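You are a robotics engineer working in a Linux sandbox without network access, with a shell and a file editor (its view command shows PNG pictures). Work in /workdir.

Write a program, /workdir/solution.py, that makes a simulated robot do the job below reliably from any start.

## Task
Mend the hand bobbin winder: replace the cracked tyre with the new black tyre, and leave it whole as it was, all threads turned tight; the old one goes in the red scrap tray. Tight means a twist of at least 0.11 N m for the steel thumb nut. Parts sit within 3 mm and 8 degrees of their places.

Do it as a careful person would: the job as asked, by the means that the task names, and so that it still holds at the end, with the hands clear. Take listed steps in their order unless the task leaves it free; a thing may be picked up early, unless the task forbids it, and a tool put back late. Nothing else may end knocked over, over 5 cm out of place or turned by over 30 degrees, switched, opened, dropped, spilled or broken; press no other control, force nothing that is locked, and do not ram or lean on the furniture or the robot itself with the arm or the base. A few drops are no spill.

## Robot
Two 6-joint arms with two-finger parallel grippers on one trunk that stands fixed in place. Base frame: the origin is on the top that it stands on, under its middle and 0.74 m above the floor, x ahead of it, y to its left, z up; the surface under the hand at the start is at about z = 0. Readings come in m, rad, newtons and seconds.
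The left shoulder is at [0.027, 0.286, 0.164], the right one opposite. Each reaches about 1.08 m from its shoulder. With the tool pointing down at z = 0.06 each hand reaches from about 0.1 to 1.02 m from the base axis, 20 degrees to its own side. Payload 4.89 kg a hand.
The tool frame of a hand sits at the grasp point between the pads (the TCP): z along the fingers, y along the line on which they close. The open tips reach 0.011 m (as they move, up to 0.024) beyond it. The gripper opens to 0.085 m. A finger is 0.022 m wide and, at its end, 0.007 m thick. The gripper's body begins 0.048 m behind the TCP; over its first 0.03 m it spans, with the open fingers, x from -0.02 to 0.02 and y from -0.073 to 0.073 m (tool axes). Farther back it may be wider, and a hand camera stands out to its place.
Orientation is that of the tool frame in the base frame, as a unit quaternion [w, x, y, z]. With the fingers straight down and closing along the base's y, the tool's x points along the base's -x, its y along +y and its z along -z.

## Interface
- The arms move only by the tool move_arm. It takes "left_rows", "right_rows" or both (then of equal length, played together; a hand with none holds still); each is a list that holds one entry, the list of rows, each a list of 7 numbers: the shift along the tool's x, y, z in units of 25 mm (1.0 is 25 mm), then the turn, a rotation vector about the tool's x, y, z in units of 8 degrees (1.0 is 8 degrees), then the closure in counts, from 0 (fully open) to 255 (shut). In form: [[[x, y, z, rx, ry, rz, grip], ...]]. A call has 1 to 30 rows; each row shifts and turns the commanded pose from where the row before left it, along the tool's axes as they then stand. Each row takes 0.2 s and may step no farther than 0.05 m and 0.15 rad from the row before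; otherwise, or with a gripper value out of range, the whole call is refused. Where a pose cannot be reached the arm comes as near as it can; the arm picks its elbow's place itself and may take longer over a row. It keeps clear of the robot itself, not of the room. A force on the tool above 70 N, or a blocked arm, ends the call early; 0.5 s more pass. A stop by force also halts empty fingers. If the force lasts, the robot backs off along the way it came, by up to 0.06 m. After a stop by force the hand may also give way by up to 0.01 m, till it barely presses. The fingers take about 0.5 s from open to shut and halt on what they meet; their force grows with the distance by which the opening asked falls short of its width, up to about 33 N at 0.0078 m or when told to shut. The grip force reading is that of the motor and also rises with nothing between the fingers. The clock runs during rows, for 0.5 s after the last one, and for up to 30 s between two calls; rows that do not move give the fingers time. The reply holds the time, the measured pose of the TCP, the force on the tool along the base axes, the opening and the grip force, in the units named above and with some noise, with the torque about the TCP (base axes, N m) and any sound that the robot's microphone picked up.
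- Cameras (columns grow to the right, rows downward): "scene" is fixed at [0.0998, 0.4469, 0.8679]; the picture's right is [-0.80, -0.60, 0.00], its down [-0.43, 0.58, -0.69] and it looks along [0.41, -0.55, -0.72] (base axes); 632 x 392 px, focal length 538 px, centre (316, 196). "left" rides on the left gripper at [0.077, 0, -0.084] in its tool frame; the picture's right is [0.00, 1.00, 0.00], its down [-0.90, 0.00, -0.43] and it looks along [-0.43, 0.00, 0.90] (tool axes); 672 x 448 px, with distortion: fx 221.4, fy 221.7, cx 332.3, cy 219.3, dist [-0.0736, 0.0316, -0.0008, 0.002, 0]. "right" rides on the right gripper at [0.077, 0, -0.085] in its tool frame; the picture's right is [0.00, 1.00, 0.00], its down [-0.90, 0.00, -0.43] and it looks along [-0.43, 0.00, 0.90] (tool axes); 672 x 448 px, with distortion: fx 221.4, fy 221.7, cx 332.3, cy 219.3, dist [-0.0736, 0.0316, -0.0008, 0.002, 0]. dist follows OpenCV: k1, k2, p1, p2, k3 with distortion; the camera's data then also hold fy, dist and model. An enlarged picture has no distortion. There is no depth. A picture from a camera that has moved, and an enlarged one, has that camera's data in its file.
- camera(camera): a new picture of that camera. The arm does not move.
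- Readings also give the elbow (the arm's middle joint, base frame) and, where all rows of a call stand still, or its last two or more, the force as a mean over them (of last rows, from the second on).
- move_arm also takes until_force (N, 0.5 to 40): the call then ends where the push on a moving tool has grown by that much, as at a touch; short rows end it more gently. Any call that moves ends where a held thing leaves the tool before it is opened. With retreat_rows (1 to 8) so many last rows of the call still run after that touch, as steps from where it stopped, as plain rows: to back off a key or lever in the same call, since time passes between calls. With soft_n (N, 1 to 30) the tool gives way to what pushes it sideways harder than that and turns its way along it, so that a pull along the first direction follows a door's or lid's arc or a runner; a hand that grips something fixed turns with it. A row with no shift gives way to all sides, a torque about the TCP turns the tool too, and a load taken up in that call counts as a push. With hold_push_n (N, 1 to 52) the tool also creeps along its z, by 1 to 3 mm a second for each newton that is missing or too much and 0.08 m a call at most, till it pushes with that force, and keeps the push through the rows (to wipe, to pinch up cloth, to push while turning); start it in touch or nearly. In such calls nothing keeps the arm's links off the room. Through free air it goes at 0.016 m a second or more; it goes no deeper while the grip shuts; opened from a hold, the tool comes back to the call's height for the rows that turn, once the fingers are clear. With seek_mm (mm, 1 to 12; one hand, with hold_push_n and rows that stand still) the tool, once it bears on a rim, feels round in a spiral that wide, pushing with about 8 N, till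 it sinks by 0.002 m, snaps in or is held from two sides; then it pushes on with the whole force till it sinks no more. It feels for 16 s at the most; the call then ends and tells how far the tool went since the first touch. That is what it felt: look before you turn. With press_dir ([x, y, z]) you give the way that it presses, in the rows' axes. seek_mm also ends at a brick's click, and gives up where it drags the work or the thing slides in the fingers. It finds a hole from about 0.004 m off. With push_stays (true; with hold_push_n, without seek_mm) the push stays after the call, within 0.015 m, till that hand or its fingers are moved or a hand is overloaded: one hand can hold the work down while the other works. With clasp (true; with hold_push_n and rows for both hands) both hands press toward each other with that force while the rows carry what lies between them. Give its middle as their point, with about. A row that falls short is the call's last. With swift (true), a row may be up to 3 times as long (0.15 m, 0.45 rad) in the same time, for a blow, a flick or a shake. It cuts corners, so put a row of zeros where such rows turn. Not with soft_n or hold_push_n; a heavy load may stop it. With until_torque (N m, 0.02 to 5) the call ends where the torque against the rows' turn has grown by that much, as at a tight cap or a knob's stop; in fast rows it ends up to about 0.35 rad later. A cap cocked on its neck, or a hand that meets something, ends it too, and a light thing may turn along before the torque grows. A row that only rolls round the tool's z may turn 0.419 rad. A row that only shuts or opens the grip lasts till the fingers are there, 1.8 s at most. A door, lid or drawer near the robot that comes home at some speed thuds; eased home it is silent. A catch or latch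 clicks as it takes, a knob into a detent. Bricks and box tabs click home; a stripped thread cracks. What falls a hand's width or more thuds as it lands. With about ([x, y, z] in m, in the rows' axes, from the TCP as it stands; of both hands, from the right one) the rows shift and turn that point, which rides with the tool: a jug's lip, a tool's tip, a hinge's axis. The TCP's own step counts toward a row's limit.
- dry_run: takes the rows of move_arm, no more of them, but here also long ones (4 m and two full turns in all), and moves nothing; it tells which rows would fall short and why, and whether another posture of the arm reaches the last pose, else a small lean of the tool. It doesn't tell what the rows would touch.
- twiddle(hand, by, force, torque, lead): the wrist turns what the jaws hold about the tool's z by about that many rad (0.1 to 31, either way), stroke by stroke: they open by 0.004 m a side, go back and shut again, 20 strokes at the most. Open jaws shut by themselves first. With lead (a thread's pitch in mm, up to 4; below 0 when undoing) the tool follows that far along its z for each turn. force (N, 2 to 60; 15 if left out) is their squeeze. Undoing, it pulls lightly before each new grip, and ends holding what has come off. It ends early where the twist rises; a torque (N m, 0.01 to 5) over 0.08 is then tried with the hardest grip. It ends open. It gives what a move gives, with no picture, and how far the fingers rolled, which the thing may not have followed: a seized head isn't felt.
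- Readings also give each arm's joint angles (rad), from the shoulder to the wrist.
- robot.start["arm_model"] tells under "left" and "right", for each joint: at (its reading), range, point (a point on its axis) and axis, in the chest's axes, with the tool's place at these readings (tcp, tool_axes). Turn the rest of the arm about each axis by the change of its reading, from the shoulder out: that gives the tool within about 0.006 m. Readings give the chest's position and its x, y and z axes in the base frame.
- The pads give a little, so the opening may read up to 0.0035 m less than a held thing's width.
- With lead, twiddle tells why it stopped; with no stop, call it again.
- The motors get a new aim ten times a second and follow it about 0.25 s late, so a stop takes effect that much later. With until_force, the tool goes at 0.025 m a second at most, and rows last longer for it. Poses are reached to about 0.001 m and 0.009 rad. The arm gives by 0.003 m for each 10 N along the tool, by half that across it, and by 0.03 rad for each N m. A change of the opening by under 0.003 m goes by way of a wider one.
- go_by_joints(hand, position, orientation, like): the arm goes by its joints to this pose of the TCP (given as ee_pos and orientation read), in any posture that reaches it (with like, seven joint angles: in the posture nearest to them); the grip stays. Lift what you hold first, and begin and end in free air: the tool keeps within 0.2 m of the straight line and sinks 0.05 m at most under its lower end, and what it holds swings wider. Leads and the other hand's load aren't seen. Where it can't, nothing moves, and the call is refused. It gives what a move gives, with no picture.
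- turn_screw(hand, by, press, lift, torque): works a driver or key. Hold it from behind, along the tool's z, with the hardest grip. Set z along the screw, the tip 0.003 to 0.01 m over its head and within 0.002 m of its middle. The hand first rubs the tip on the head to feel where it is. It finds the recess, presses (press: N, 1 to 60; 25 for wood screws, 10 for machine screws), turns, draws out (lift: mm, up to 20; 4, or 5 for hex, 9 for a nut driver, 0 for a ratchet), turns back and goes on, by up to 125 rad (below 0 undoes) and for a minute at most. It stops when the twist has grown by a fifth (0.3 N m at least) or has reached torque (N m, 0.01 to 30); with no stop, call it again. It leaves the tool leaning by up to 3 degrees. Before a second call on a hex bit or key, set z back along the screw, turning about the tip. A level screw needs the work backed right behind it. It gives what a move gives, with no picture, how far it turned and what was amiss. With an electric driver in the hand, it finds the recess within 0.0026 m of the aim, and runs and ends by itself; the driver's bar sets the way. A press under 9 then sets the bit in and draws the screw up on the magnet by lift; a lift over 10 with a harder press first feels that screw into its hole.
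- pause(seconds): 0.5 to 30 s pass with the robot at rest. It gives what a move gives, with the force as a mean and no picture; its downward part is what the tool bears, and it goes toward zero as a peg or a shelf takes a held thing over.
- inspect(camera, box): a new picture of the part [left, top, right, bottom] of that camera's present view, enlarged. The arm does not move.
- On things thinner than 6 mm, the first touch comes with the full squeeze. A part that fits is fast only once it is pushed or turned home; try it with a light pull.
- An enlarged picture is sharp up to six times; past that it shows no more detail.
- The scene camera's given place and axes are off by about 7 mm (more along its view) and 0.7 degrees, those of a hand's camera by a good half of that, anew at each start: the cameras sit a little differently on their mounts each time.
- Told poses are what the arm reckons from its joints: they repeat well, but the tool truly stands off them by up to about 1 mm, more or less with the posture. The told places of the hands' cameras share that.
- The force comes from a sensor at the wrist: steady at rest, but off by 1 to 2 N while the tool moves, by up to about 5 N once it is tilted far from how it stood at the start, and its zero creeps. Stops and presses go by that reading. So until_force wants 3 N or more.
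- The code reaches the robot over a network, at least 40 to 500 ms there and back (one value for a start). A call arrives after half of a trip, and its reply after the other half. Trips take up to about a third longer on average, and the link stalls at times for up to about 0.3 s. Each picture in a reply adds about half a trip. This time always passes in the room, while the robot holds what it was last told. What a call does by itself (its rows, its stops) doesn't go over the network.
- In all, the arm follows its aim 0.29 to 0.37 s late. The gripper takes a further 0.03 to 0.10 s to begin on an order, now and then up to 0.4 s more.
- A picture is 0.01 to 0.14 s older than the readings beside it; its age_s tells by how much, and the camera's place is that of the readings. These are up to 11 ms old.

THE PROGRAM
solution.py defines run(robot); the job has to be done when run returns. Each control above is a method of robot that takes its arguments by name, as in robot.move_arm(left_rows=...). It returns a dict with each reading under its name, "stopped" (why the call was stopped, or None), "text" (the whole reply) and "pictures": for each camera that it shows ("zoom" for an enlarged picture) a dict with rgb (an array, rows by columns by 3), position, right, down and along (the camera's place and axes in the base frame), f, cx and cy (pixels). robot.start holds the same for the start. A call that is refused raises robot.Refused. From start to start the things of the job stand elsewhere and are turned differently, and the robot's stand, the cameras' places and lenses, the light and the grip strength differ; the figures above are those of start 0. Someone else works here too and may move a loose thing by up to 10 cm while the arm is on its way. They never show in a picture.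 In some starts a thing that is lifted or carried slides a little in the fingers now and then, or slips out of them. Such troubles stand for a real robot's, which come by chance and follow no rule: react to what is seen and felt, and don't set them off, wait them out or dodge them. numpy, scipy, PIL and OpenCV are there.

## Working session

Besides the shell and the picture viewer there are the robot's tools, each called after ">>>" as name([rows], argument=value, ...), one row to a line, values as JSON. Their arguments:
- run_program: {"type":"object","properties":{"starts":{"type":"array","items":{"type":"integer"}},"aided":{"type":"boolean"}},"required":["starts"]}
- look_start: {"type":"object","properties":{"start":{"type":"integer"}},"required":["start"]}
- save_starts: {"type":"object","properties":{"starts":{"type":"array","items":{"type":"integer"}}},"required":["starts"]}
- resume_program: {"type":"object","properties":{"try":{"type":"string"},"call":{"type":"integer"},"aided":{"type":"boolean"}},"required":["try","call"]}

Start 0 reads:
time_s: 0.0
left_ee_pos: [0.5368, 0.1633, 0.3181]
left_orientation: [0.0, 0.0, 1.0, 0.0]
left_ft_force: [0.0, 0.0, 0.0]
left_ft_torque: [0.0, 0.0, 0.0]
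left_finger_gap: 0.0851
left_finger_force: 0.0
left_joint angles: [0.244, 0.079, 0.0, 1.562, 1.641, 1.571, 0.244]
left_elbow: [0.091, 0.405, 0.5879]
right_ee_pos: [0.6298, -0.3467, 0.2984]
right_orientation: [0.0, 0.0, 1.0, 0.0]
right_ft_force: [0.0, 0.0, 0.0]
right_ft_torque: [0.0, 0.0, 0.0]
right_finger_gap: 0.0851
right_finger_force: 0.0
right_joint angles: [-0.108, 0.162, 0.0, 1.518, 1.681, 1.571, -0.106]
right_elbow: [0.129, -0.4199, 0.5828]
chest position: [-0.0002, -0.0001, 0.1639]
chest axes: [[1.0, 0.0, 0.0], [0.0, 1.0, 0.0], [0.0, 0.0, 1.0]]
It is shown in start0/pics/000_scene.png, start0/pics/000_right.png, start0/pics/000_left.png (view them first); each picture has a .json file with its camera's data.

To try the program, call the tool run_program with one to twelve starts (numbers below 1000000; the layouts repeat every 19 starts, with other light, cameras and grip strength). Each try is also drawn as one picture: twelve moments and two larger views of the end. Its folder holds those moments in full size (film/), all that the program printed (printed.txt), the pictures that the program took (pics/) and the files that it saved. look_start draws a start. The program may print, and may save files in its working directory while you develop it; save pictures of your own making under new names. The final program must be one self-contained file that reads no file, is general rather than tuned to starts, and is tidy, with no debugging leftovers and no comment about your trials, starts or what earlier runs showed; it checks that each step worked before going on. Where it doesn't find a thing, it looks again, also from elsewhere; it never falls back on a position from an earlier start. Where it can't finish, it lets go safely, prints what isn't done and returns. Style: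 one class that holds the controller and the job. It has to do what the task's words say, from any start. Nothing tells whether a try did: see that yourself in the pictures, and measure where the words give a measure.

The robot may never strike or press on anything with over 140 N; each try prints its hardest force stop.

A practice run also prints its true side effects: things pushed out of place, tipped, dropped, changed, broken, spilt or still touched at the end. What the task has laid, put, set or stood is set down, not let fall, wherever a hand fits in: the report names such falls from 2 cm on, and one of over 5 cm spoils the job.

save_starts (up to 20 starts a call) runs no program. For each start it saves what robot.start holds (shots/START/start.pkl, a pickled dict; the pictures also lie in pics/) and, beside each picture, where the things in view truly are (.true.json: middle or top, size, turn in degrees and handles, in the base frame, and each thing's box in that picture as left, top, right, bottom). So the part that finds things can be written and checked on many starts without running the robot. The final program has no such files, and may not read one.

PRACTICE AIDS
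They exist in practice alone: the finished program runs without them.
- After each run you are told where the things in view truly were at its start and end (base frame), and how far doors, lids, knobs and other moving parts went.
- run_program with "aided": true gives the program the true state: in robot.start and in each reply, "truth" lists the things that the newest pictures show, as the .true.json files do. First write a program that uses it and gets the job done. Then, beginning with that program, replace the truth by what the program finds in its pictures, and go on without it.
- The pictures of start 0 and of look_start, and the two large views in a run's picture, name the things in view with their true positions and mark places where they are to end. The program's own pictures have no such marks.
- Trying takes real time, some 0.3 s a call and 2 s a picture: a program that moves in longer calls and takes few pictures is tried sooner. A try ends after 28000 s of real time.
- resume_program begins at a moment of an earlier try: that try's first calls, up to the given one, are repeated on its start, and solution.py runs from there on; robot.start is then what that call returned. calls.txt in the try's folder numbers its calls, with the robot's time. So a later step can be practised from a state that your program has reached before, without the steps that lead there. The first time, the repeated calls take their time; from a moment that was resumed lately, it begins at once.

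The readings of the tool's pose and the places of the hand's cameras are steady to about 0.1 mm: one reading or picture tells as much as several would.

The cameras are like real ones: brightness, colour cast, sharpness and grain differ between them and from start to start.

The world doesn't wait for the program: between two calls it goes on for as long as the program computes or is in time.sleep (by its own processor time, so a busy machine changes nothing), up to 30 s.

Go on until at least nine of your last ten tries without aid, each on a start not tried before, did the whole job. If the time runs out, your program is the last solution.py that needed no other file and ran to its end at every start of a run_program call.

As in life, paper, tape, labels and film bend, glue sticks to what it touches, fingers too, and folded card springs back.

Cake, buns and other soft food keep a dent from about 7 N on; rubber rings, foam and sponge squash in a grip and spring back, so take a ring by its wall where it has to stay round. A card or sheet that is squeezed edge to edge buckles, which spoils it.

```bash
cd /workdir; ls -laR . | head -50; for f in start0/pics/*.json; do echo $f; cat $f; echo; done; nproc; free -g; python3 -V
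```

```text
.:
total 16
drwxr-xr-x  4 agent agent 4096 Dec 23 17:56 .
drwxr-xr-x 22 root  root  4096 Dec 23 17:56 ..
drwxr-xr-x  2 agent agent 4096 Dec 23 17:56 pics
drwxr-xr-x  3 agent agent 4096 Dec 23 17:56 start0

./pics:
total 8
drwxr-xr-x 2 agent agent 4096 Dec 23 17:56 .
drwxr-xr-x 4 agent agent 4096 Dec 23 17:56 ..

./start0:
total 12
drwxr-xr-x 3 agent agent 4096 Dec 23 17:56 .
drwxr-xr-x 4 agent agent 4096 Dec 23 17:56 ..
drwxr-xr-x 2 agent agent 4096 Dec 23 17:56 pics

./start0/pics:
total 1184
drwxr-xr-x 2 agent agent   4096 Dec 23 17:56 .
drwxr-xr-x 3 agent agent   4096 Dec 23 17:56 ..
-rw-r--r-- 1 agent agent    272 Jan  1  1970 000_left.json
-rw-r--r-- 1 agent agent 397827 Jan  1  1970 000_left.png
-rw-r--r-- 1 agent agent    274 Jan  1  1970 000_right.json
-rw-r--r-- 1 agent agent 389130 Jan  1  1970 000_right.png
-rw-r--r-- 1 agent agent    193 Jan  1  1970 000_scene.json
-rw-r--r-- 1 agent agent 394190 Jan  1  1970 000_scene.png
start0/pics/000_left.json
{"position": [0.461, 0.1629, 0.4023], "right": [-0.0019, 1.0, 0.0002], "down": [0.9027, 0.0016, 0.4302], "along": [0.4302, 0.0009, -0.9027], "f": 221.4, "cx": 332.3, "cy": 219.3, "fy": 221.7, "dist": [-0.0736, 0.0316, -0.0008, 0.002, 0], "model": "radial", "age_s": 0.047}
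start0/pics/000_right.json
{"position": [0.5525, -0.346, 0.3832], "right": [-0.0013, 1.0, -0.0001], "down": [0.9029, 0.0012, 0.4299], "along": [0.4299, 0.0005, -0.9029], "f": 221.4, "cx": 332.3, "cy": 219.3, "fy": 221.7, "dist": [-0.0736, 0.0316, -0.0008, 0.002, 0], "model": "radial", "age_s": 0.049}
start0/pics/000_scene.json
{"position": [0.0998, 0.4469, 0.8679], "right": [-0.8, -0.6, 0.0], "down": [-0.4337, 0.5782, -0.6911], "along": [0.4147, -0.5529, -0.7228], "f": 538.5, "cx": 316.0, "cy": 196.0, "age_s": 0.025}
2
               total        used        free      shared  buff/cache   available
Mem:               3           0           3           0           0           3
Swap:              0           0           0
Python 3.13.15
```

View /workdir/start0/pics/000_scene.png

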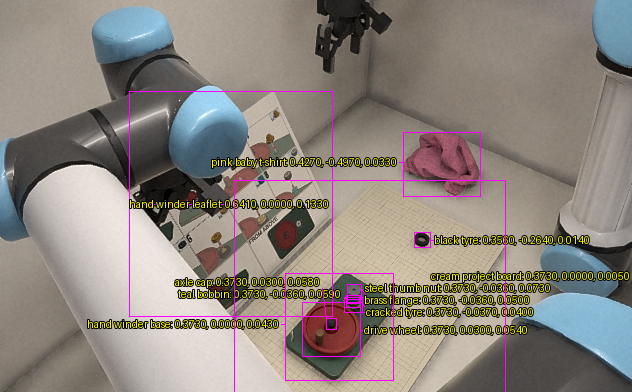

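View /workdir/start0/pics/000_right.png

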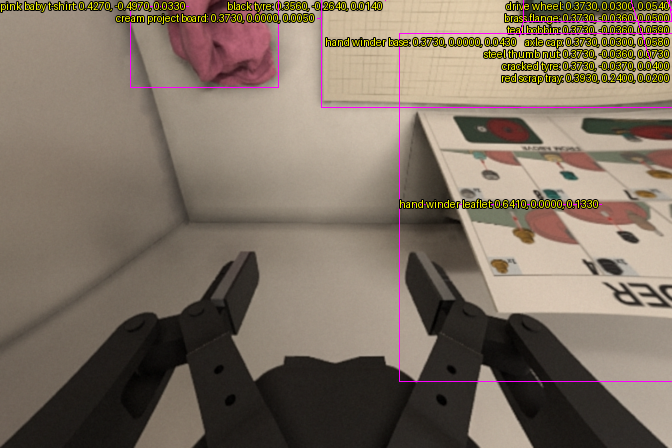

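View /workdir/start0/pics/000_left.png

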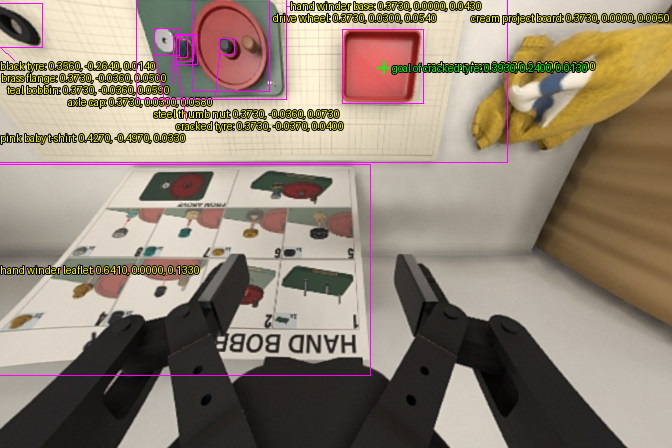

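>>> save_starts(starts=[0,1,2,3,4,5,6,7,8,9,10,11,12,13,14,15,16,17,18])

```text
shots/0: start.pkl, pics/000_scene.true.json, pics/000_right.true.json, pics/000_left.true.json
shots/1: start.pkl, pics/000_scene.true.json, pics/000_right.true.json, pics/000_left.true.json
shots/2: start.pkl, pics/000_scene.true.json, pics/000_right.true.json, pics/000_left.true.json
shots/3: start.pkl, pics/000_scene.true.json, pics/000_right.true.json, pics/000_left.true.json
shots/4: start.pkl, pics/000_scene.true.json, pics/000_right.true.json, pics/000_left.true.json
shots/5: start.pkl, pics/000_scene.true.json, pics/000_right.true.json, pics/000_left.true.json
shots/6: start.pkl, pics/000_scene.true.json, pics/000_right.true.json, pics/000_left.true.json
shots/7: start.pkl, pics/000_scene.true.json, pics/000_right.true.json, pics/000_left.true.json
shots/8: start.pkl, pics/000_scene.true.json, pics/000_right.true.json, pics/000_left.true.json
shots/9: start.pkl, pics/000_scene.true.json, pics/000_right.true.json, pics/000_left.true.json
shots/10: start.pkl, pics/000_scene.true.json, pics/000_right.true.json, pics/000_left.true.json
shots/11: start.pkl, pics/000_scene.true.json, pics/000_right.true.json, pics/000_left.true.json
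shots/12: start.pkl, pics/000_scene.true.json, pics/000_right.true.json, pics/000_left.true.json
shots/13: start.pkl, pics/000_scene.true.json, pics/000_right.true.json, pics/000_left.true.json
shots/14: start.pkl, pics/000_scene.true.json, pics/000_right.true.json, pics/000_left.true.json
shots/15: start.pkl, pics/000_scene.true.json, pics/000_right.true.json, pics/000_left.true.json
shots/16: start.pkl, pics/000_scene.true.json, pics/000_right.true.json, pics/000_left.true.json
shots/17: start.pkl, pics/000_scene.true.json, pics/000_right.true.json, pics/000_left.true.json
shots/18: start.pkl, pics/000_scene.true.json, pics/000_right.true.json, pics/000_left.true.json
```

```bash
cd /workdir; ls -R shots/0; cat shots/0/pics/000_scene.true.json; echo; cat shots/0/pics/000_left.true.json; python3 -c "
import pickle
d=pickle.load(open('shots/0/start.pkl','rb'))
for k,v in d.items():
    if k=='pictures':
        for c,p in v.items(): print(c,{a:(b if a!='rgb' else b.shape) for a,b in p.items()})
    else: print(k,v)
"; pip list 2>/dev/null
```

```text
shots/0:
pics
start.pkl

shots/0/pics:
000_left.json
000_left.png
000_left.true.json
000_right.json
000_right.png
000_right.true.json
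000_scene.json
000_scene.png
000_scene.true.json
{"time_s": 0.0, "things": [{"name": "drive wheel", "centre": [0.373, 0.03, 0.054], "size": [0.1, 0.1, 0.038], "yaw": -90.0, "tilt": 0, "foot_top_z": [0.035, 0.073], "box": [302, 302, 360, 356]}, {"name": "black tyre", "centre": [0.356, -0.264, 0.014], "size": [0.032, 0.031, 0.01], "yaw": -54.0, "tilt": 0, "foot_top_z": [0.009, 0.019], "box": [414, 232, 430, 247]}, {"name": "brass flange", "centre": [0.373, -0.036, 0.05], "size": [0.026, 0.025, 0.008], "yaw": -90.0, "tilt": 0, "foot_top_z": [0.046, 0.054], "box": [346, 295, 360, 307]}, {"name": "teal bobbin", "centre": [0.373, -0.036, 0.059], "size": [0.02, 0.02, 0.012], "yaw": -90.0, "tilt": 0, "foot_top_z": [0.054, 0.065], "box": [347, 297, 359, 303]}, {"name": "axle cap", "centre": [0.373, 0.03, 0.058], "size": [0.016, 0.016, 0.013], "yaw": -90.0, "tilt": 0, "foot_top_z": [0.052, 0.065], "box": [326, 318, 336, 329]}, {"name": "steel thumb nut", "centre": [0.373, -0.036, 0.073], "size": [0.024, 0.024, 0.014], "yaw": -90.0, "tilt": 0, "foot_top_z": [0.066, 0.08], "box": [347, 284, 361, 299]}, {"name": "cracked tyre", "centre": [0.373, -0.037, 0.04], "size": [0.032, 0.031, 0.01], "yaw": -90.0, "tilt": 0, "foot_top_z": [0.035, 0.045], "box": [344, 297, 362, 312]}, {"name": "scrap", "top": [0.393, 0.24, 0.013], "size": [0.104, 0.084], "yaw": -90.0}, {"name": "hand winder leaflet", "centre": [0.641, 0.0, 0.133], "size": [0.42, 0.193, 0.265], "yaw": -90.0, "tilt": 0, "foot_top_z": [0.0, 0.265], "box": [129, 91, 332, 316]}, {"name": "red scrap tray", "centre": [0.393, 0.24, 0.02], "size": [0.11, 0.09, 0.022], "yaw": -90.0, "tilt": 0, "foot_top_z": [0.009, 0.031]}, {"name": "pink baby t-shirt", "centre": [0.427, -0.497, 0.033], "corners": [[0.364, -0.43, 0.009], [0.348, -0.52, 0.014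], [0.501, -0.541, 0.013], [0.495, -0.427, 0.007]], "top_z": 0.103, "own_corners": [[0.461, -0.473, 0.007], [0.477, -0.539, 0.002], [0.463, -0.559, 0.001], [0.359, -0.442, 0.001]], "lies_open": 0.21, "neck": [0.447, -0.535, 0.041], "box": [403, 132, 480, 196]}, {"name": "hand winder base", "centre": [0.373, 0.0, 0.043], "size": [0.19, 0.115, 0.068], "yaw": -90.0, "tilt": 0, "foot_top_z": [0.009, 0.077], "box": [285, 273, 393, 380]}, {"name": "cream project board", "centre": [0.373, 0.0, 0.005], "size": [0.72, 0.32, 0.009], "yaw": -90.0, "tilt": 0, "foot_top_z": [0.0, 0.009], "box": [234, 180, 505, 392]}]}
{"time_s": 0.0, "things": [{"name": "drive wheel", "centre": [0.373, 0.03, 0.054], "size": [0.1, 0.1, 0.038], "yaw": -90.0, "tilt": 0, "foot_top_z": [0.035, 0.073], "box": [192, -2, 269, 91]}, {"name": "black tyre", "centre": [0.356, -0.264, 0.014], "size": [0.032, 0.031, 0.01], "yaw": -54.0, "tilt": 0, "foot_top_z": [0.009, 0.019], "box": [-14, 3, 42, 47]}, {"name": "brass flange", "centre": [0.373, -0.036, 0.05], "size": [0.026, 0.025, 0.008], "yaw": -90.0, "tilt": 0, "foot_top_z": [0.046, 0.054], "box": [173, 35, 193, 61]}, {"name": "teal bobbin", "centre": [0.373, -0.036, 0.059], "size": [0.02, 0.02, 0.012], "yaw": -90.0, "tilt": 0, "foot_top_z": [0.054, 0.065], "box": [176, 38, 187, 57]}, {"name": "axle cap", "centre": [0.373, 0.03, 0.058], "size": [0.016, 0.016, 0.013], "yaw": -90.0, "tilt": 0, "foot_top_z": [0.052, 0.065], "box": [219, 38, 234, 54]}, {"name": "steel thumb nut", "centre": [0.373, -0.036, 0.073], "size": [0.024, 0.024, 0.014], "yaw": -90.0, "tilt": 0, "foot_top_z": [0.066, 0.08], "box": [154, 28, 179, 55]}, {"name": "cracked tyre", "centre": [0.373, -0.037, 0.04], "size": [0.032, 0.031, 0.01], "yaw": -90.0, "tilt": 0, "foot_top_z": [0.035, 0.045],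 "box": [176, 34, 197, 64]}, {"name": "scrap", "top": [0.393, 0.24, 0.013], "size": [0.104, 0.084], "yaw": -90.0}, {"name": "hand winder leaflet", "centre": [0.641, 0.0, 0.133], "size": [0.42, 0.193, 0.265], "yaw": -90.0, "tilt": 0, "foot_top_z": [0.0, 0.265], "box": [-58, 164, 370, 375]}, {"name": "red scrap tray", "centre": [0.393, 0.24, 0.02], "size": [0.11, 0.09, 0.022], "yaw": -90.0, "tilt": 0, "foot_top_z": [0.009, 0.031], "box": [342, 29, 423, 103]}, {"name": "pink baby t-shirt", "centre": [0.427, -0.497, 0.033], "corners": [[0.364, -0.43, 0.009], [0.348, -0.52, 0.014], [0.501, -0.541, 0.013], [0.495, -0.427, 0.007]], "top_z": 0.103, "own_corners": [[0.461, -0.473, 0.007], [0.477, -0.539, 0.002], [0.463, -0.559, 0.001], [0.359, -0.442, 0.001]], "lies_open": 0.21, "neck": [0.447, -0.535, 0.041], "box": [-645, -170, -26, 148]}, {"name": "hand winder base", "centre": [0.373, 0.0, 0.043], "size": [0.19, 0.115, 0.068], "yaw": -90.0, "tilt": 0, "foot_top_z": [0.009, 0.077], "box": [136, -5, 286, 99]}, {"name": "cream project board", "centre": [0.373, 0.0, 0.005], "size": [0.72, 0.32, 0.009], "yaw": -90.0, "tilt": 0, "foot_top_z": [0.0, 0.009], "box": [-558, -448, 507, 162]}]}stopped None
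text time_s: 0.0
left_ee_pos: [0.5368, 0.1633, 0.3181]
left_orientation: [0.0, 0.0, 1.0, 0.0]
left_ft_force: [0.0, 0.0, 0.0]
left_ft_torque: [0.0, 0.0, 0.0]
left_finger_gap: 0.0851
left_finger_force: 0.0
left_joint angles: [0.244, 0.079, 0.0, 1.562, 1.641, 1.571, 0.244]
left_elbow: [0.091, 0.405, 0.5879]
right_ee_pos: [0.6298, -0.3467, 0.2984]
right_orientation: [0.0, 0.0, 1.0, 0.0]
right_ft_force: [0.0, 0.0, 0.0]
right_ft_torque: [0.0, 0.0, 0.0]
right_finger_gap: 0.0851
right_finger_force: 0.0
right_joint angles: [-0.108, 0.162, 0.0, 1.518, 1.681, 1.571, -0.106]
right_elbow: [0.129, -0.4199, 0.5828]
chest position: [-0.0002, -0.0001, 0.1639]
chest axes: [[1.0, 0.0, 0.0], [0.0, 1.0, 0.0], [0.0, 0.0, 1.0]]
time_s 0.0
left_ee_pos [0.5368, 0.1633, 0.3181]
left_orientation [0.0, 0.0, 1.0, 0.0]
left_ft_force [0.0, 0.0, 0.0]
left_ft_torque [0.0, 0.0, 0.0]
left_finger_gap 0.0851
left_finger_force 0.0
left_joint angles [0.244, 0.079, 0.0, 1.562, 1.641, 1.571, 0.244]
left_elbow [0.091, 0.405, 0.5879]
right_ee_pos [0.6298, -0.3467, 0.2984]
right_orientation [0.0, 0.0, 1.0, 0.0]
right_ft_force [0.0, 0.0, 0.0]
right_ft_torque [0.0, 0.0, 0.0]
right_finger_gap 0.0851
right_finger_force 0.0
right_joint angles [-0.108, 0.162, 0.0, 1.518, 1.681, 1.571, -0.106]
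right_elbow [0.129, -0.4199, 0.5828]
chest position [-0.0002, -0.0001, 0.1639]
chest axes [[1.0, 0.0, 0.0], [0.0, 1.0, 0.0], [0.0, 0.0, 1.0]]
scene {'position': array([0.0998, 0.4469, 0.8679]), 'right': array([-0.8, -0.6,  0. ]), 'down': array([-0.4337,  0.5782, -0.6911]), 'along': array([ 0.4147, -0.5529, -0.7228]), 'f': 538.5, 'cx': 316.0, 'cy': 196.0, 'age_s': 0.025, 'rgb': (392, 632, 3)}
right {'position': array([ 0.5525, -0.346 ,  0.3832]), 'right': array([-1.3e-03,  1.0e+00, -1.0e-04]), 'down': array([0.9029, 0.0012, 0.4299]), 'along': array([ 4.299e-01,  5.000e-04, -9.029e-01]), 'f': 221.4, 'cx': 332.3, 'cy': 219.3, 'fy': 221.7, 'dist': array([-0.0736,  0.0316, -0.0008,  0.002 ,  0.    ]), 'model': 'radial', 'age_s': 0.049, 'rgb': (448, 672, 3)}
left {'position': array([0.461 , 0.1629, 0.4023]), 'right': array([-1.9e-03,  1.0e+00,  2.0e-04]), 'down': array([0.9027, 0.0016, 0.4302]), 'along': array([ 4.302e-01,  9.000e-04, -9.027e-01]), 'f': 221.4, 'cx': 332.3, 'cy': 219.3, 'fy': 221.7, 'dist': array([-0.0736,  0.0316, -0.0008,  0.002 ,  0.    ]), 'model': 'radial', 'age_s': 0.047, 'rgb': (448, 672, 3)}
arm_model {'left': {'at': [0.244, 0.07941, 0.0, 1.56155, 1.64096, 1.57097, 0.24435], 'range': [[-2.96706, 2.96706], [-1.65806, 1.95477], [0.0, 0.0], [0.03491, 2.86234], [-1.15192, 4.76475], [-2.96706, 2.96706], [-3.05433, 3.05433]], 'point': [[0.06, 0.42, 0.0], [0.0267, 0.2861, 0.0], [0.0267, 0.2861, 0.0], [0.091, 0.4051, 0.4237], [0.4705, 0.3106, 0.3962], [0.4398, 0.1874, 0.3962], [0.5368, 0.1632, 0.2963]], 'axis': [[0.0, 0.0, -1.0], [0.2416, 0.9704, 0.0], [0.0, 0.0, 0.0], [0.2416, 0.9704, 0.0], [-0.2416, -0.9704, 0.0], [0.9704, -0.2416, 0.0001], [-0.0002, -0.0001, 1.0]], 'slides': [False, False, False, False, False, False, False], 'tcp': [0.5368, 0.1632, 0.1542],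 'tool_axes': [[-1.0, -0.0003, -0.0002], [-0.0003, 1.0, 0.0001], [0.0002, 0.0001, -1.0]]}, 'right': {'at': [-0.10751, 0.16284, 0.0, 1.51774, 1.6804, 1.57097, -0.10716], 'range': [[-2.96706, 2.96706], [-1.65806, 1.95477], [0.0, 0.0], [0.03491, 2.86234], [-1.15192, 4.76475], [-2.96706, 2.96706], [-3.05433, 3.05433]], 'point': [[0.06, -0.42, 0.0], [0.0748, -0.2828, 0.0], [0.0748, -0.2828, 0.0], [0.1293, -0.4204, 0.4194], [0.5167, -0.4622, 0.3765], [0.5303, -0.3359, 0.3765], [0.6297, -0.3467, 0.2765]], 'axis': [[0.0, 0.0, 1.0], [0.1072, 0.9942, 0.0], [0.0, 0.0, 0.0], [0.1072, 0.9942, 0.0], [-0.1072, -0.9942, 0.0], [-0.9942, 0.1072, 0.0001], [-0.0001, -0.0002, -1.0]], 'slides': [False, False, False, False, False, False, False], 'tcp': [0.6297, -0.3467, 0.1344], 'tool_axes': [[-1.0, 0.0003, 0.0001], [0.0003, 1.0, -0.0002], [-0.0001, -0.0002, -1.0]]}}
```

```bash
cd /workdir; cat > ov.py <<'E'
import json,pickle,glob
for s in range(19):
    T={}
    for c in ['scene','left','right']:
        for t in json.load(open(f'shots/{s}/pics/000_{c}.true.json'))['things']:
            T[t['name']]=t
    d=pickle.load(open(f'shots/{s}/start.pkl','rb'))
    print('---',s,d['left_ee_pos'],d['right_ee_pos'],d['pictures']['scene']['position'],d['chest position'])
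    for n,t in T.items():
        print('   ',n,t.get('centre',t.get('top')),t.get('size'),t.get('yaw'),t.get('foot_top_z'))
E
python3 ov.py | head -100
python3 -c "
from PIL import Image
W=Image.new('RGB',(632*3,392*4))
for k in range(2):
  W=Image.new('RGB',(632*3,392*4))
  for i in range(12):
    s=k*12+i
    if s<19: W.paste(Image.open(f'shots/{s}/pics/000_scene.png'),(632*(i%3),392*(i//3)))
  W.save(f'pics/ov{k}.png')
"
```

```text
--- 0 [0.5368, 0.1633, 0.3181] [0.6298, -0.3467, 0.2984] [0.0998 0.4469 0.8679] [-0.0002, -0.0001, 0.1639]
    drive wheel [0.373, 0.03, 0.054] [0.1, 0.1, 0.038] -90.0 [0.035, 0.073]
    black tyre [0.356, -0.264, 0.014] [0.032, 0.031, 0.01] -54.0 [0.009, 0.019]
    brass flange [0.373, -0.036, 0.05] [0.026, 0.025, 0.008] -90.0 [0.046, 0.054]
    teal bobbin [0.373, -0.036, 0.059] [0.02, 0.02, 0.012] -90.0 [0.054, 0.065]
    axle cap [0.373, 0.03, 0.058] [0.016, 0.016, 0.013] -90.0 [0.052, 0.065]
    steel thumb nut [0.373, -0.036, 0.073] [0.024, 0.024, 0.014] -90.0 [0.066, 0.08]
    cracked tyre [0.373, -0.037, 0.04] [0.032, 0.031, 0.01] -90.0 [0.035, 0.045]
    scrap [0.393, 0.24, 0.013] [0.104, 0.084] -90.0 None
    hand winder leaflet [0.641, 0.0, 0.133] [0.42, 0.193, 0.265] -90.0 [0.0, 0.265]
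    red scrap tray [0.393, 0.24, 0.02] [0.11, 0.09, 0.022] -90.0 [0.009, 0.031]
    pink baby t-shirt [0.427, -0.497, 0.033] None None None
    hand winder base [0.373, 0.0, 0.043] [0.19, 0.115, 0.068] -90.0 [0.009, 0.077]
    cream project board [0.373, 0.0, 0.005] [0.72, 0.32, 0.009] -90.0 [0.0, 0.009]
--- 1 [0.6175, 0.4014, 0.323] [0.5412, -0.1479, 0.3077] [ 0.0701 -0.1412  1.039 ] [0.0001, 0.0001, 0.1639]
    drive wheel [0.323, 0.08, 0.054] [0.1, 0.1, 0.038] -90.0 [0.035, 0.073]
    black tyre [0.238, -0.21, 0.014] [0.032, 0.031, 0.01] 125.0 [0.009, 0.019]
    brass flange [0.323, 0.014, 0.05] [0.026, 0.025, 0.008] -90.0 [0.046, 0.054]
    teal bobbin [0.323, 0.014, 0.059] [0.02, 0.02, 0.012] -90.0 [0.054, 0.065]
    axle cap [0.323, 0.08, 0.058] [0.016, 0.016, 0.013] -90.0 [0.052, 0.065]
    steel thumb nut [0.323, 0.014, 0.073] [0.024, 0.024, 0.014] -90.0 [0.066, 0.08]
    cracked tyre [0.323, 0.013, 0.04] [0.032, 0.031, 0.01] -90.0 [0.035, 0.045]
    scrap [0.343, 0.29, 0.013] [0.104, 0.084] -90.0 None
    hand winder leaflet [0.591, 0.05, 0.133] [0.42, 0.193, 0.265] -90.0 [0.0, 0.265]
    yellow baby t-shirt [0.376, 0.554, 0.032] None None None
    hand winder base [0.323, 0.05, 0.043] [0.19, 0.115, 0.068] -90.0 [0.009, 0.077]
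    cream project board [0.323, 0.05, 0.005] [0.72, 0.32, 0.009] -90.0 [0.0, 0.009]
    red scrap tray [0.343, 0.29, 0.02] [0.11, 0.09, 0.022] -90.0 [0.009, 0.031]
    pink baby t-shirt [0.377, -0.447, 0.033] None None None
--- 2 [0.5299, 0.5442, 0.3579] [0.4743, -0.0168, 0.2699] [-0.3353 -0.3355  0.4016] [-0.0, -0.0, 0.1639]
    drive wheel [0.323, 0.13, 0.054] [0.1, 0.1, 0.038] -90.0 [0.035, 0.073]
    black tyre [0.277, -0.038, 0.014] [0.032, 0.031, 0.01] -34.0 [0.009, 0.019]
    brass flange [0.323, 0.064, 0.05] [0.026, 0.025, 0.008] -90.0 [0.046, 0.054]
    teal bobbin [0.323, 0.064, 0.059] [0.02, 0.02, 0.012] -90.0 [0.054, 0.065]
    axle cap [0.323, 0.13, 0.058] [0.016, 0.016, 0.013] -90.0 [0.052, 0.065]
    steel thumb nut [0.323, 0.064, 0.073] [0.024, 0.024, 0.014] -90.0 [0.066, 0.08]
    cracked tyre [0.323, 0.063, 0.04] [0.032, 0.031, 0.01] -90.0 [0.035, 0.045]
    scrap [0.343, 0.34, 0.013] [0.104, 0.084] -90.0 None
    hand winder leaflet [0.591, 0.1, 0.133] [0.42, 0.193, 0.265] -90.0 [0.0, 0.265]
    hand winder base [0.323, 0.1, 0.043] [0.19, 0.115, 0.068] -90.0 [0.009, 0.077]
    cream project board [0.323, 0.1, 0.005] [0.72, 0.32, 0.009] -90.0 [0.0, 0.009]
    yellow baby t-shirt [0.376, 0.604, 0.032] None None None
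    red scrap tray [0.343, 0.34, 0.02] [0.11, 0.09, 0.022] -90.0 [0.009, 0.031]
--- 3 [0.5455, 0.1314, 0.3082] [0.5147, -0.4296, 0.2957] [0.1042 0.4221 0.8138] [-0.0, -0.0, 0.1641]
    drive wheel [0.373, -0.07, 0.054] [0.1, 0.1, 0.038] -90.0 [0.035, 0.073]
    black tyre [0.27, -0.102, 0.014] [0.032, 0.031, 0.01] 64.0 [0.009, 0.019]
    brass flange [0.373, -0.136, 0.05] [0.026, 0.025, 0.008] -90.0 [0.046, 0.054]
    teal bobbin [0.373, -0.136, 0.059] [0.02, 0.02, 0.012] -90.0 [0.054, 0.065]
    axle cap [0.373, -0.07, 0.058] [0.016, 0.016, 0.013] -90.0 [0.052, 0.065]
    steel thumb nut [0.373, -0.136, 0.073] [0.024, 0.024, 0.014] -90.0 [0.066, 0.08]
    cracked tyre [0.373, -0.136, 0.04] [0.032, 0.031, 0.01] -90.0 [0.035, 0.045]
    scrap [0.393, 0.14, 0.013] [0.104, 0.084] -90.0 None
    pink baby t-shirt [0.427, -0.596, 0.033] None None None
    red scrap tray [0.393, 0.14, 0.02] [0.11, 0.09, 0.022] -90.0 [0.009, 0.031]
    hand winder leaflet [0.641, -0.1, 0.133] [0.42, 0.193, 0.265] -90.0 [0.0, 0.265]
    hand winder base [0.373, -0.1, 0.043] [0.19, 0.115, 0.068] -90.0 [0.009, 0.077]
    yellow baby t-shirt [0.426, 0.405, 0.032] None None None
    cream project board [0.373, -0.1, 0.005] [0.72, 0.32, 0.009] -90.0 [0.0, 0.009]
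--- 4 [0.5336, 0.1727, 0.3556] [0.4629, -0.3174, 0.3545] [0.0148 0.6423 0.4991] [-0.0001, 0.0001, 0.1641]
    drive wheel [0.323, -0.02, 0.054] [0.1, 0.1, 0.038] -90.0 [0.035, 0.073]
    black tyre [0.365, -0.3, 0.014] [0.032, 0.031, 0.01] 158.0 [0.009, 0.019]
    brass flange [0.323, -0.086, 0.05] [0.026, 0.025, 0.008] -90.0 [0.046, 0.054]
    teal bobbin [0.323, -0.086, 0.059] [0.02, 0.02, 0.012] -90.0 [0.054, 0.065]
    axle cap [0.323, -0.02, 0.058] [0.016, 0.016, 0.013] -90.0 [0.052, 0.065]
    steel thumb nut [0.323, -0.086, 0.073] [0.024, 0.024, 0.014] -90.0 [0.066, 0.08]
    cracked tyre [0.323, -0.087, 0.04] [0.032, 0.031, 0.01] -90.0 [0.035, 0.045]
    scrap [0.343, 0.19, 0.013] [0.104, 0.084] -90.0 None
    hand winder leaflet [0.594, -0.052, 0.133] [0.42, 0.193, 0.265] -90.0 [0.0, 0.265]
    red scrap tray [0.343, 0.19, 0.02] [0.11, 0.09, 0.022] -90.0 [0.009, 0.031]
    pink baby t-shirt [0.377, -0.547, 0.033] None None None
--- 5 [0.5311, 0.1825, 0.3074] [0.5181, -0.2154, 0.2685] [0.0135 0.6568 0.6701] [-0.0001, 0.0001, 0.1638]
    drive wheel [0.223, 0.03, 0.054] [0.1, 0.1, 0.038] -90.0 [0.035, 0.073]
    black tyre [0.246, -0.126, 0.014] [0.032, 0.031, 0.01] -88.0 [0.009, 0.019]
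    brass flange [0.223, -0.036, 0.05] [0.026, 0.025, 0.008] -90.0 [0.046, 0.054]
    teal bobbin [0.223, -0.036, 0.059] [0.02, 0.02, 0.012] -90.0 [0.054, 0.065]
    axle cap [0.223, 0.03, 0.058] [0.016, 0.016, 0.013] -90.0 [0.052, 0.065]
    steel thumb nut [0.223, -0.036, 0.073] [0.024, 0.024, 0.014] -90.0 [0.066, 0.08]
    cracked tyre [0.223, -0.037, 0.04] [0.032, 0.031, 0.01] -90.0 [0.035, 0.045]
    scrap [0.243, 0.24, 0.013] [0.104, 0.084] -90.0 None
    hand winder leaflet [0.491, 0.0, 0.133] [0.42, 0.193, 0.265] -90.0 [0.0, 0.265]
    red scrap tray [0.243, 0.24, 0.02] [0.11, 0.09, 0.022] -90.0 [0.009, 0.031]
    pink baby t-shirt [0.277, -0.497, 0.033] None None None
    hand winder base [0.223, 0.0, 0.043] [0.19, 0.115, 0.068] -90.0 [0.009, 0.077]
--- 6 [0.5839, 0.2759, 0.281] [0.5169, -0.2183, 0.3045] [-0.2267  0.516   0.6643] [0.0002, -0.0, 0.164]
    drive wheel [0.273, 0.03, 0.054] [0.1, 0.1, 0.038] -90.0 [0.035, 0.073]
    black tyre [0.221, -0.2, 0.014] [0.032, 0.031, 0.01] -56.0 [0.009, 0.019]
    brass flange [0.273, -0.036, 0.05] [0.026, 0.025, 0.008] -90.0 [0.046, 0.054]
    teal bobbin [0.273, -0.036, 0.059] [0.02, 0.02, 0.012] -90.0 [0.054, 0.065]
    axle cap [0.273, 0.03, 0.058] [0.016, 0.016, 0.013] -90.0 [0.052, 0.065]
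    steel thumb nut [0.273, -0.036, 0.073] [0.024, 0.024, 0.014] -90.0 [0.066, 0.08]
    cracked tyre [0.273, -0.037, 0.04] [0.032, 0.031, 0.01] -90.0 [0.035, 0.045]
    scrap [0.293, 0.24, 0.013] [0.104, 0.084] -90.0 None
    hand winder leaflet [0.541, 0.0, 0.133] [0.42, 0.193, 0.265] -90.0 [0.0, 0.265]
    red scrap tray [0.293, 0.24, 0.02] [0.11, 0.09, 0.022] -90.0 [0.009, 0.031]
    yellow baby t-shirt [0.326, 0.504, 0.032] None None None
    pink baby t-shirt [0.327, -0.497, 0.033] None None None
    hand winder base [0.273, 0.0, 0.043] [0.19, 0.115, 0.068] -90.0 [0.009, 0.077]
    cream project board [0.273, 0.0, 0.005] [0.72, 0.32, 0.009] -90.0 [0.0, 0.009]
--- 7 [0.5547, 0.083, 0.3397] [0.5011, -0.3509, 0.3364] [ 0.1252 -0.1232  0.9505] [0.0001, 0.0, 0.1639]
    drive wheel [0.373, -0.07, 0.054] [0.1, 0.1, 0.038] -90.0 [0.035, 0.073]Traceback (most recent call last):
  File "/workdir/ov.py", line 10, in <module>
    print('   ',n,t.get('centre',t.get('top')),t.get('size'),t.get('yaw'),t.get('foot_top_z'))
    ~~~~~^^^^^^^^^^^^^^^^^^^^^^^^^^^^^^^^^^^^^^^^^^^^^^^^^^^^^^^^^^^^^^^^^^^^^^^^^^^^^^^^^^^^^
BrokenPipeError: [Errno 32] Broken pipe
```

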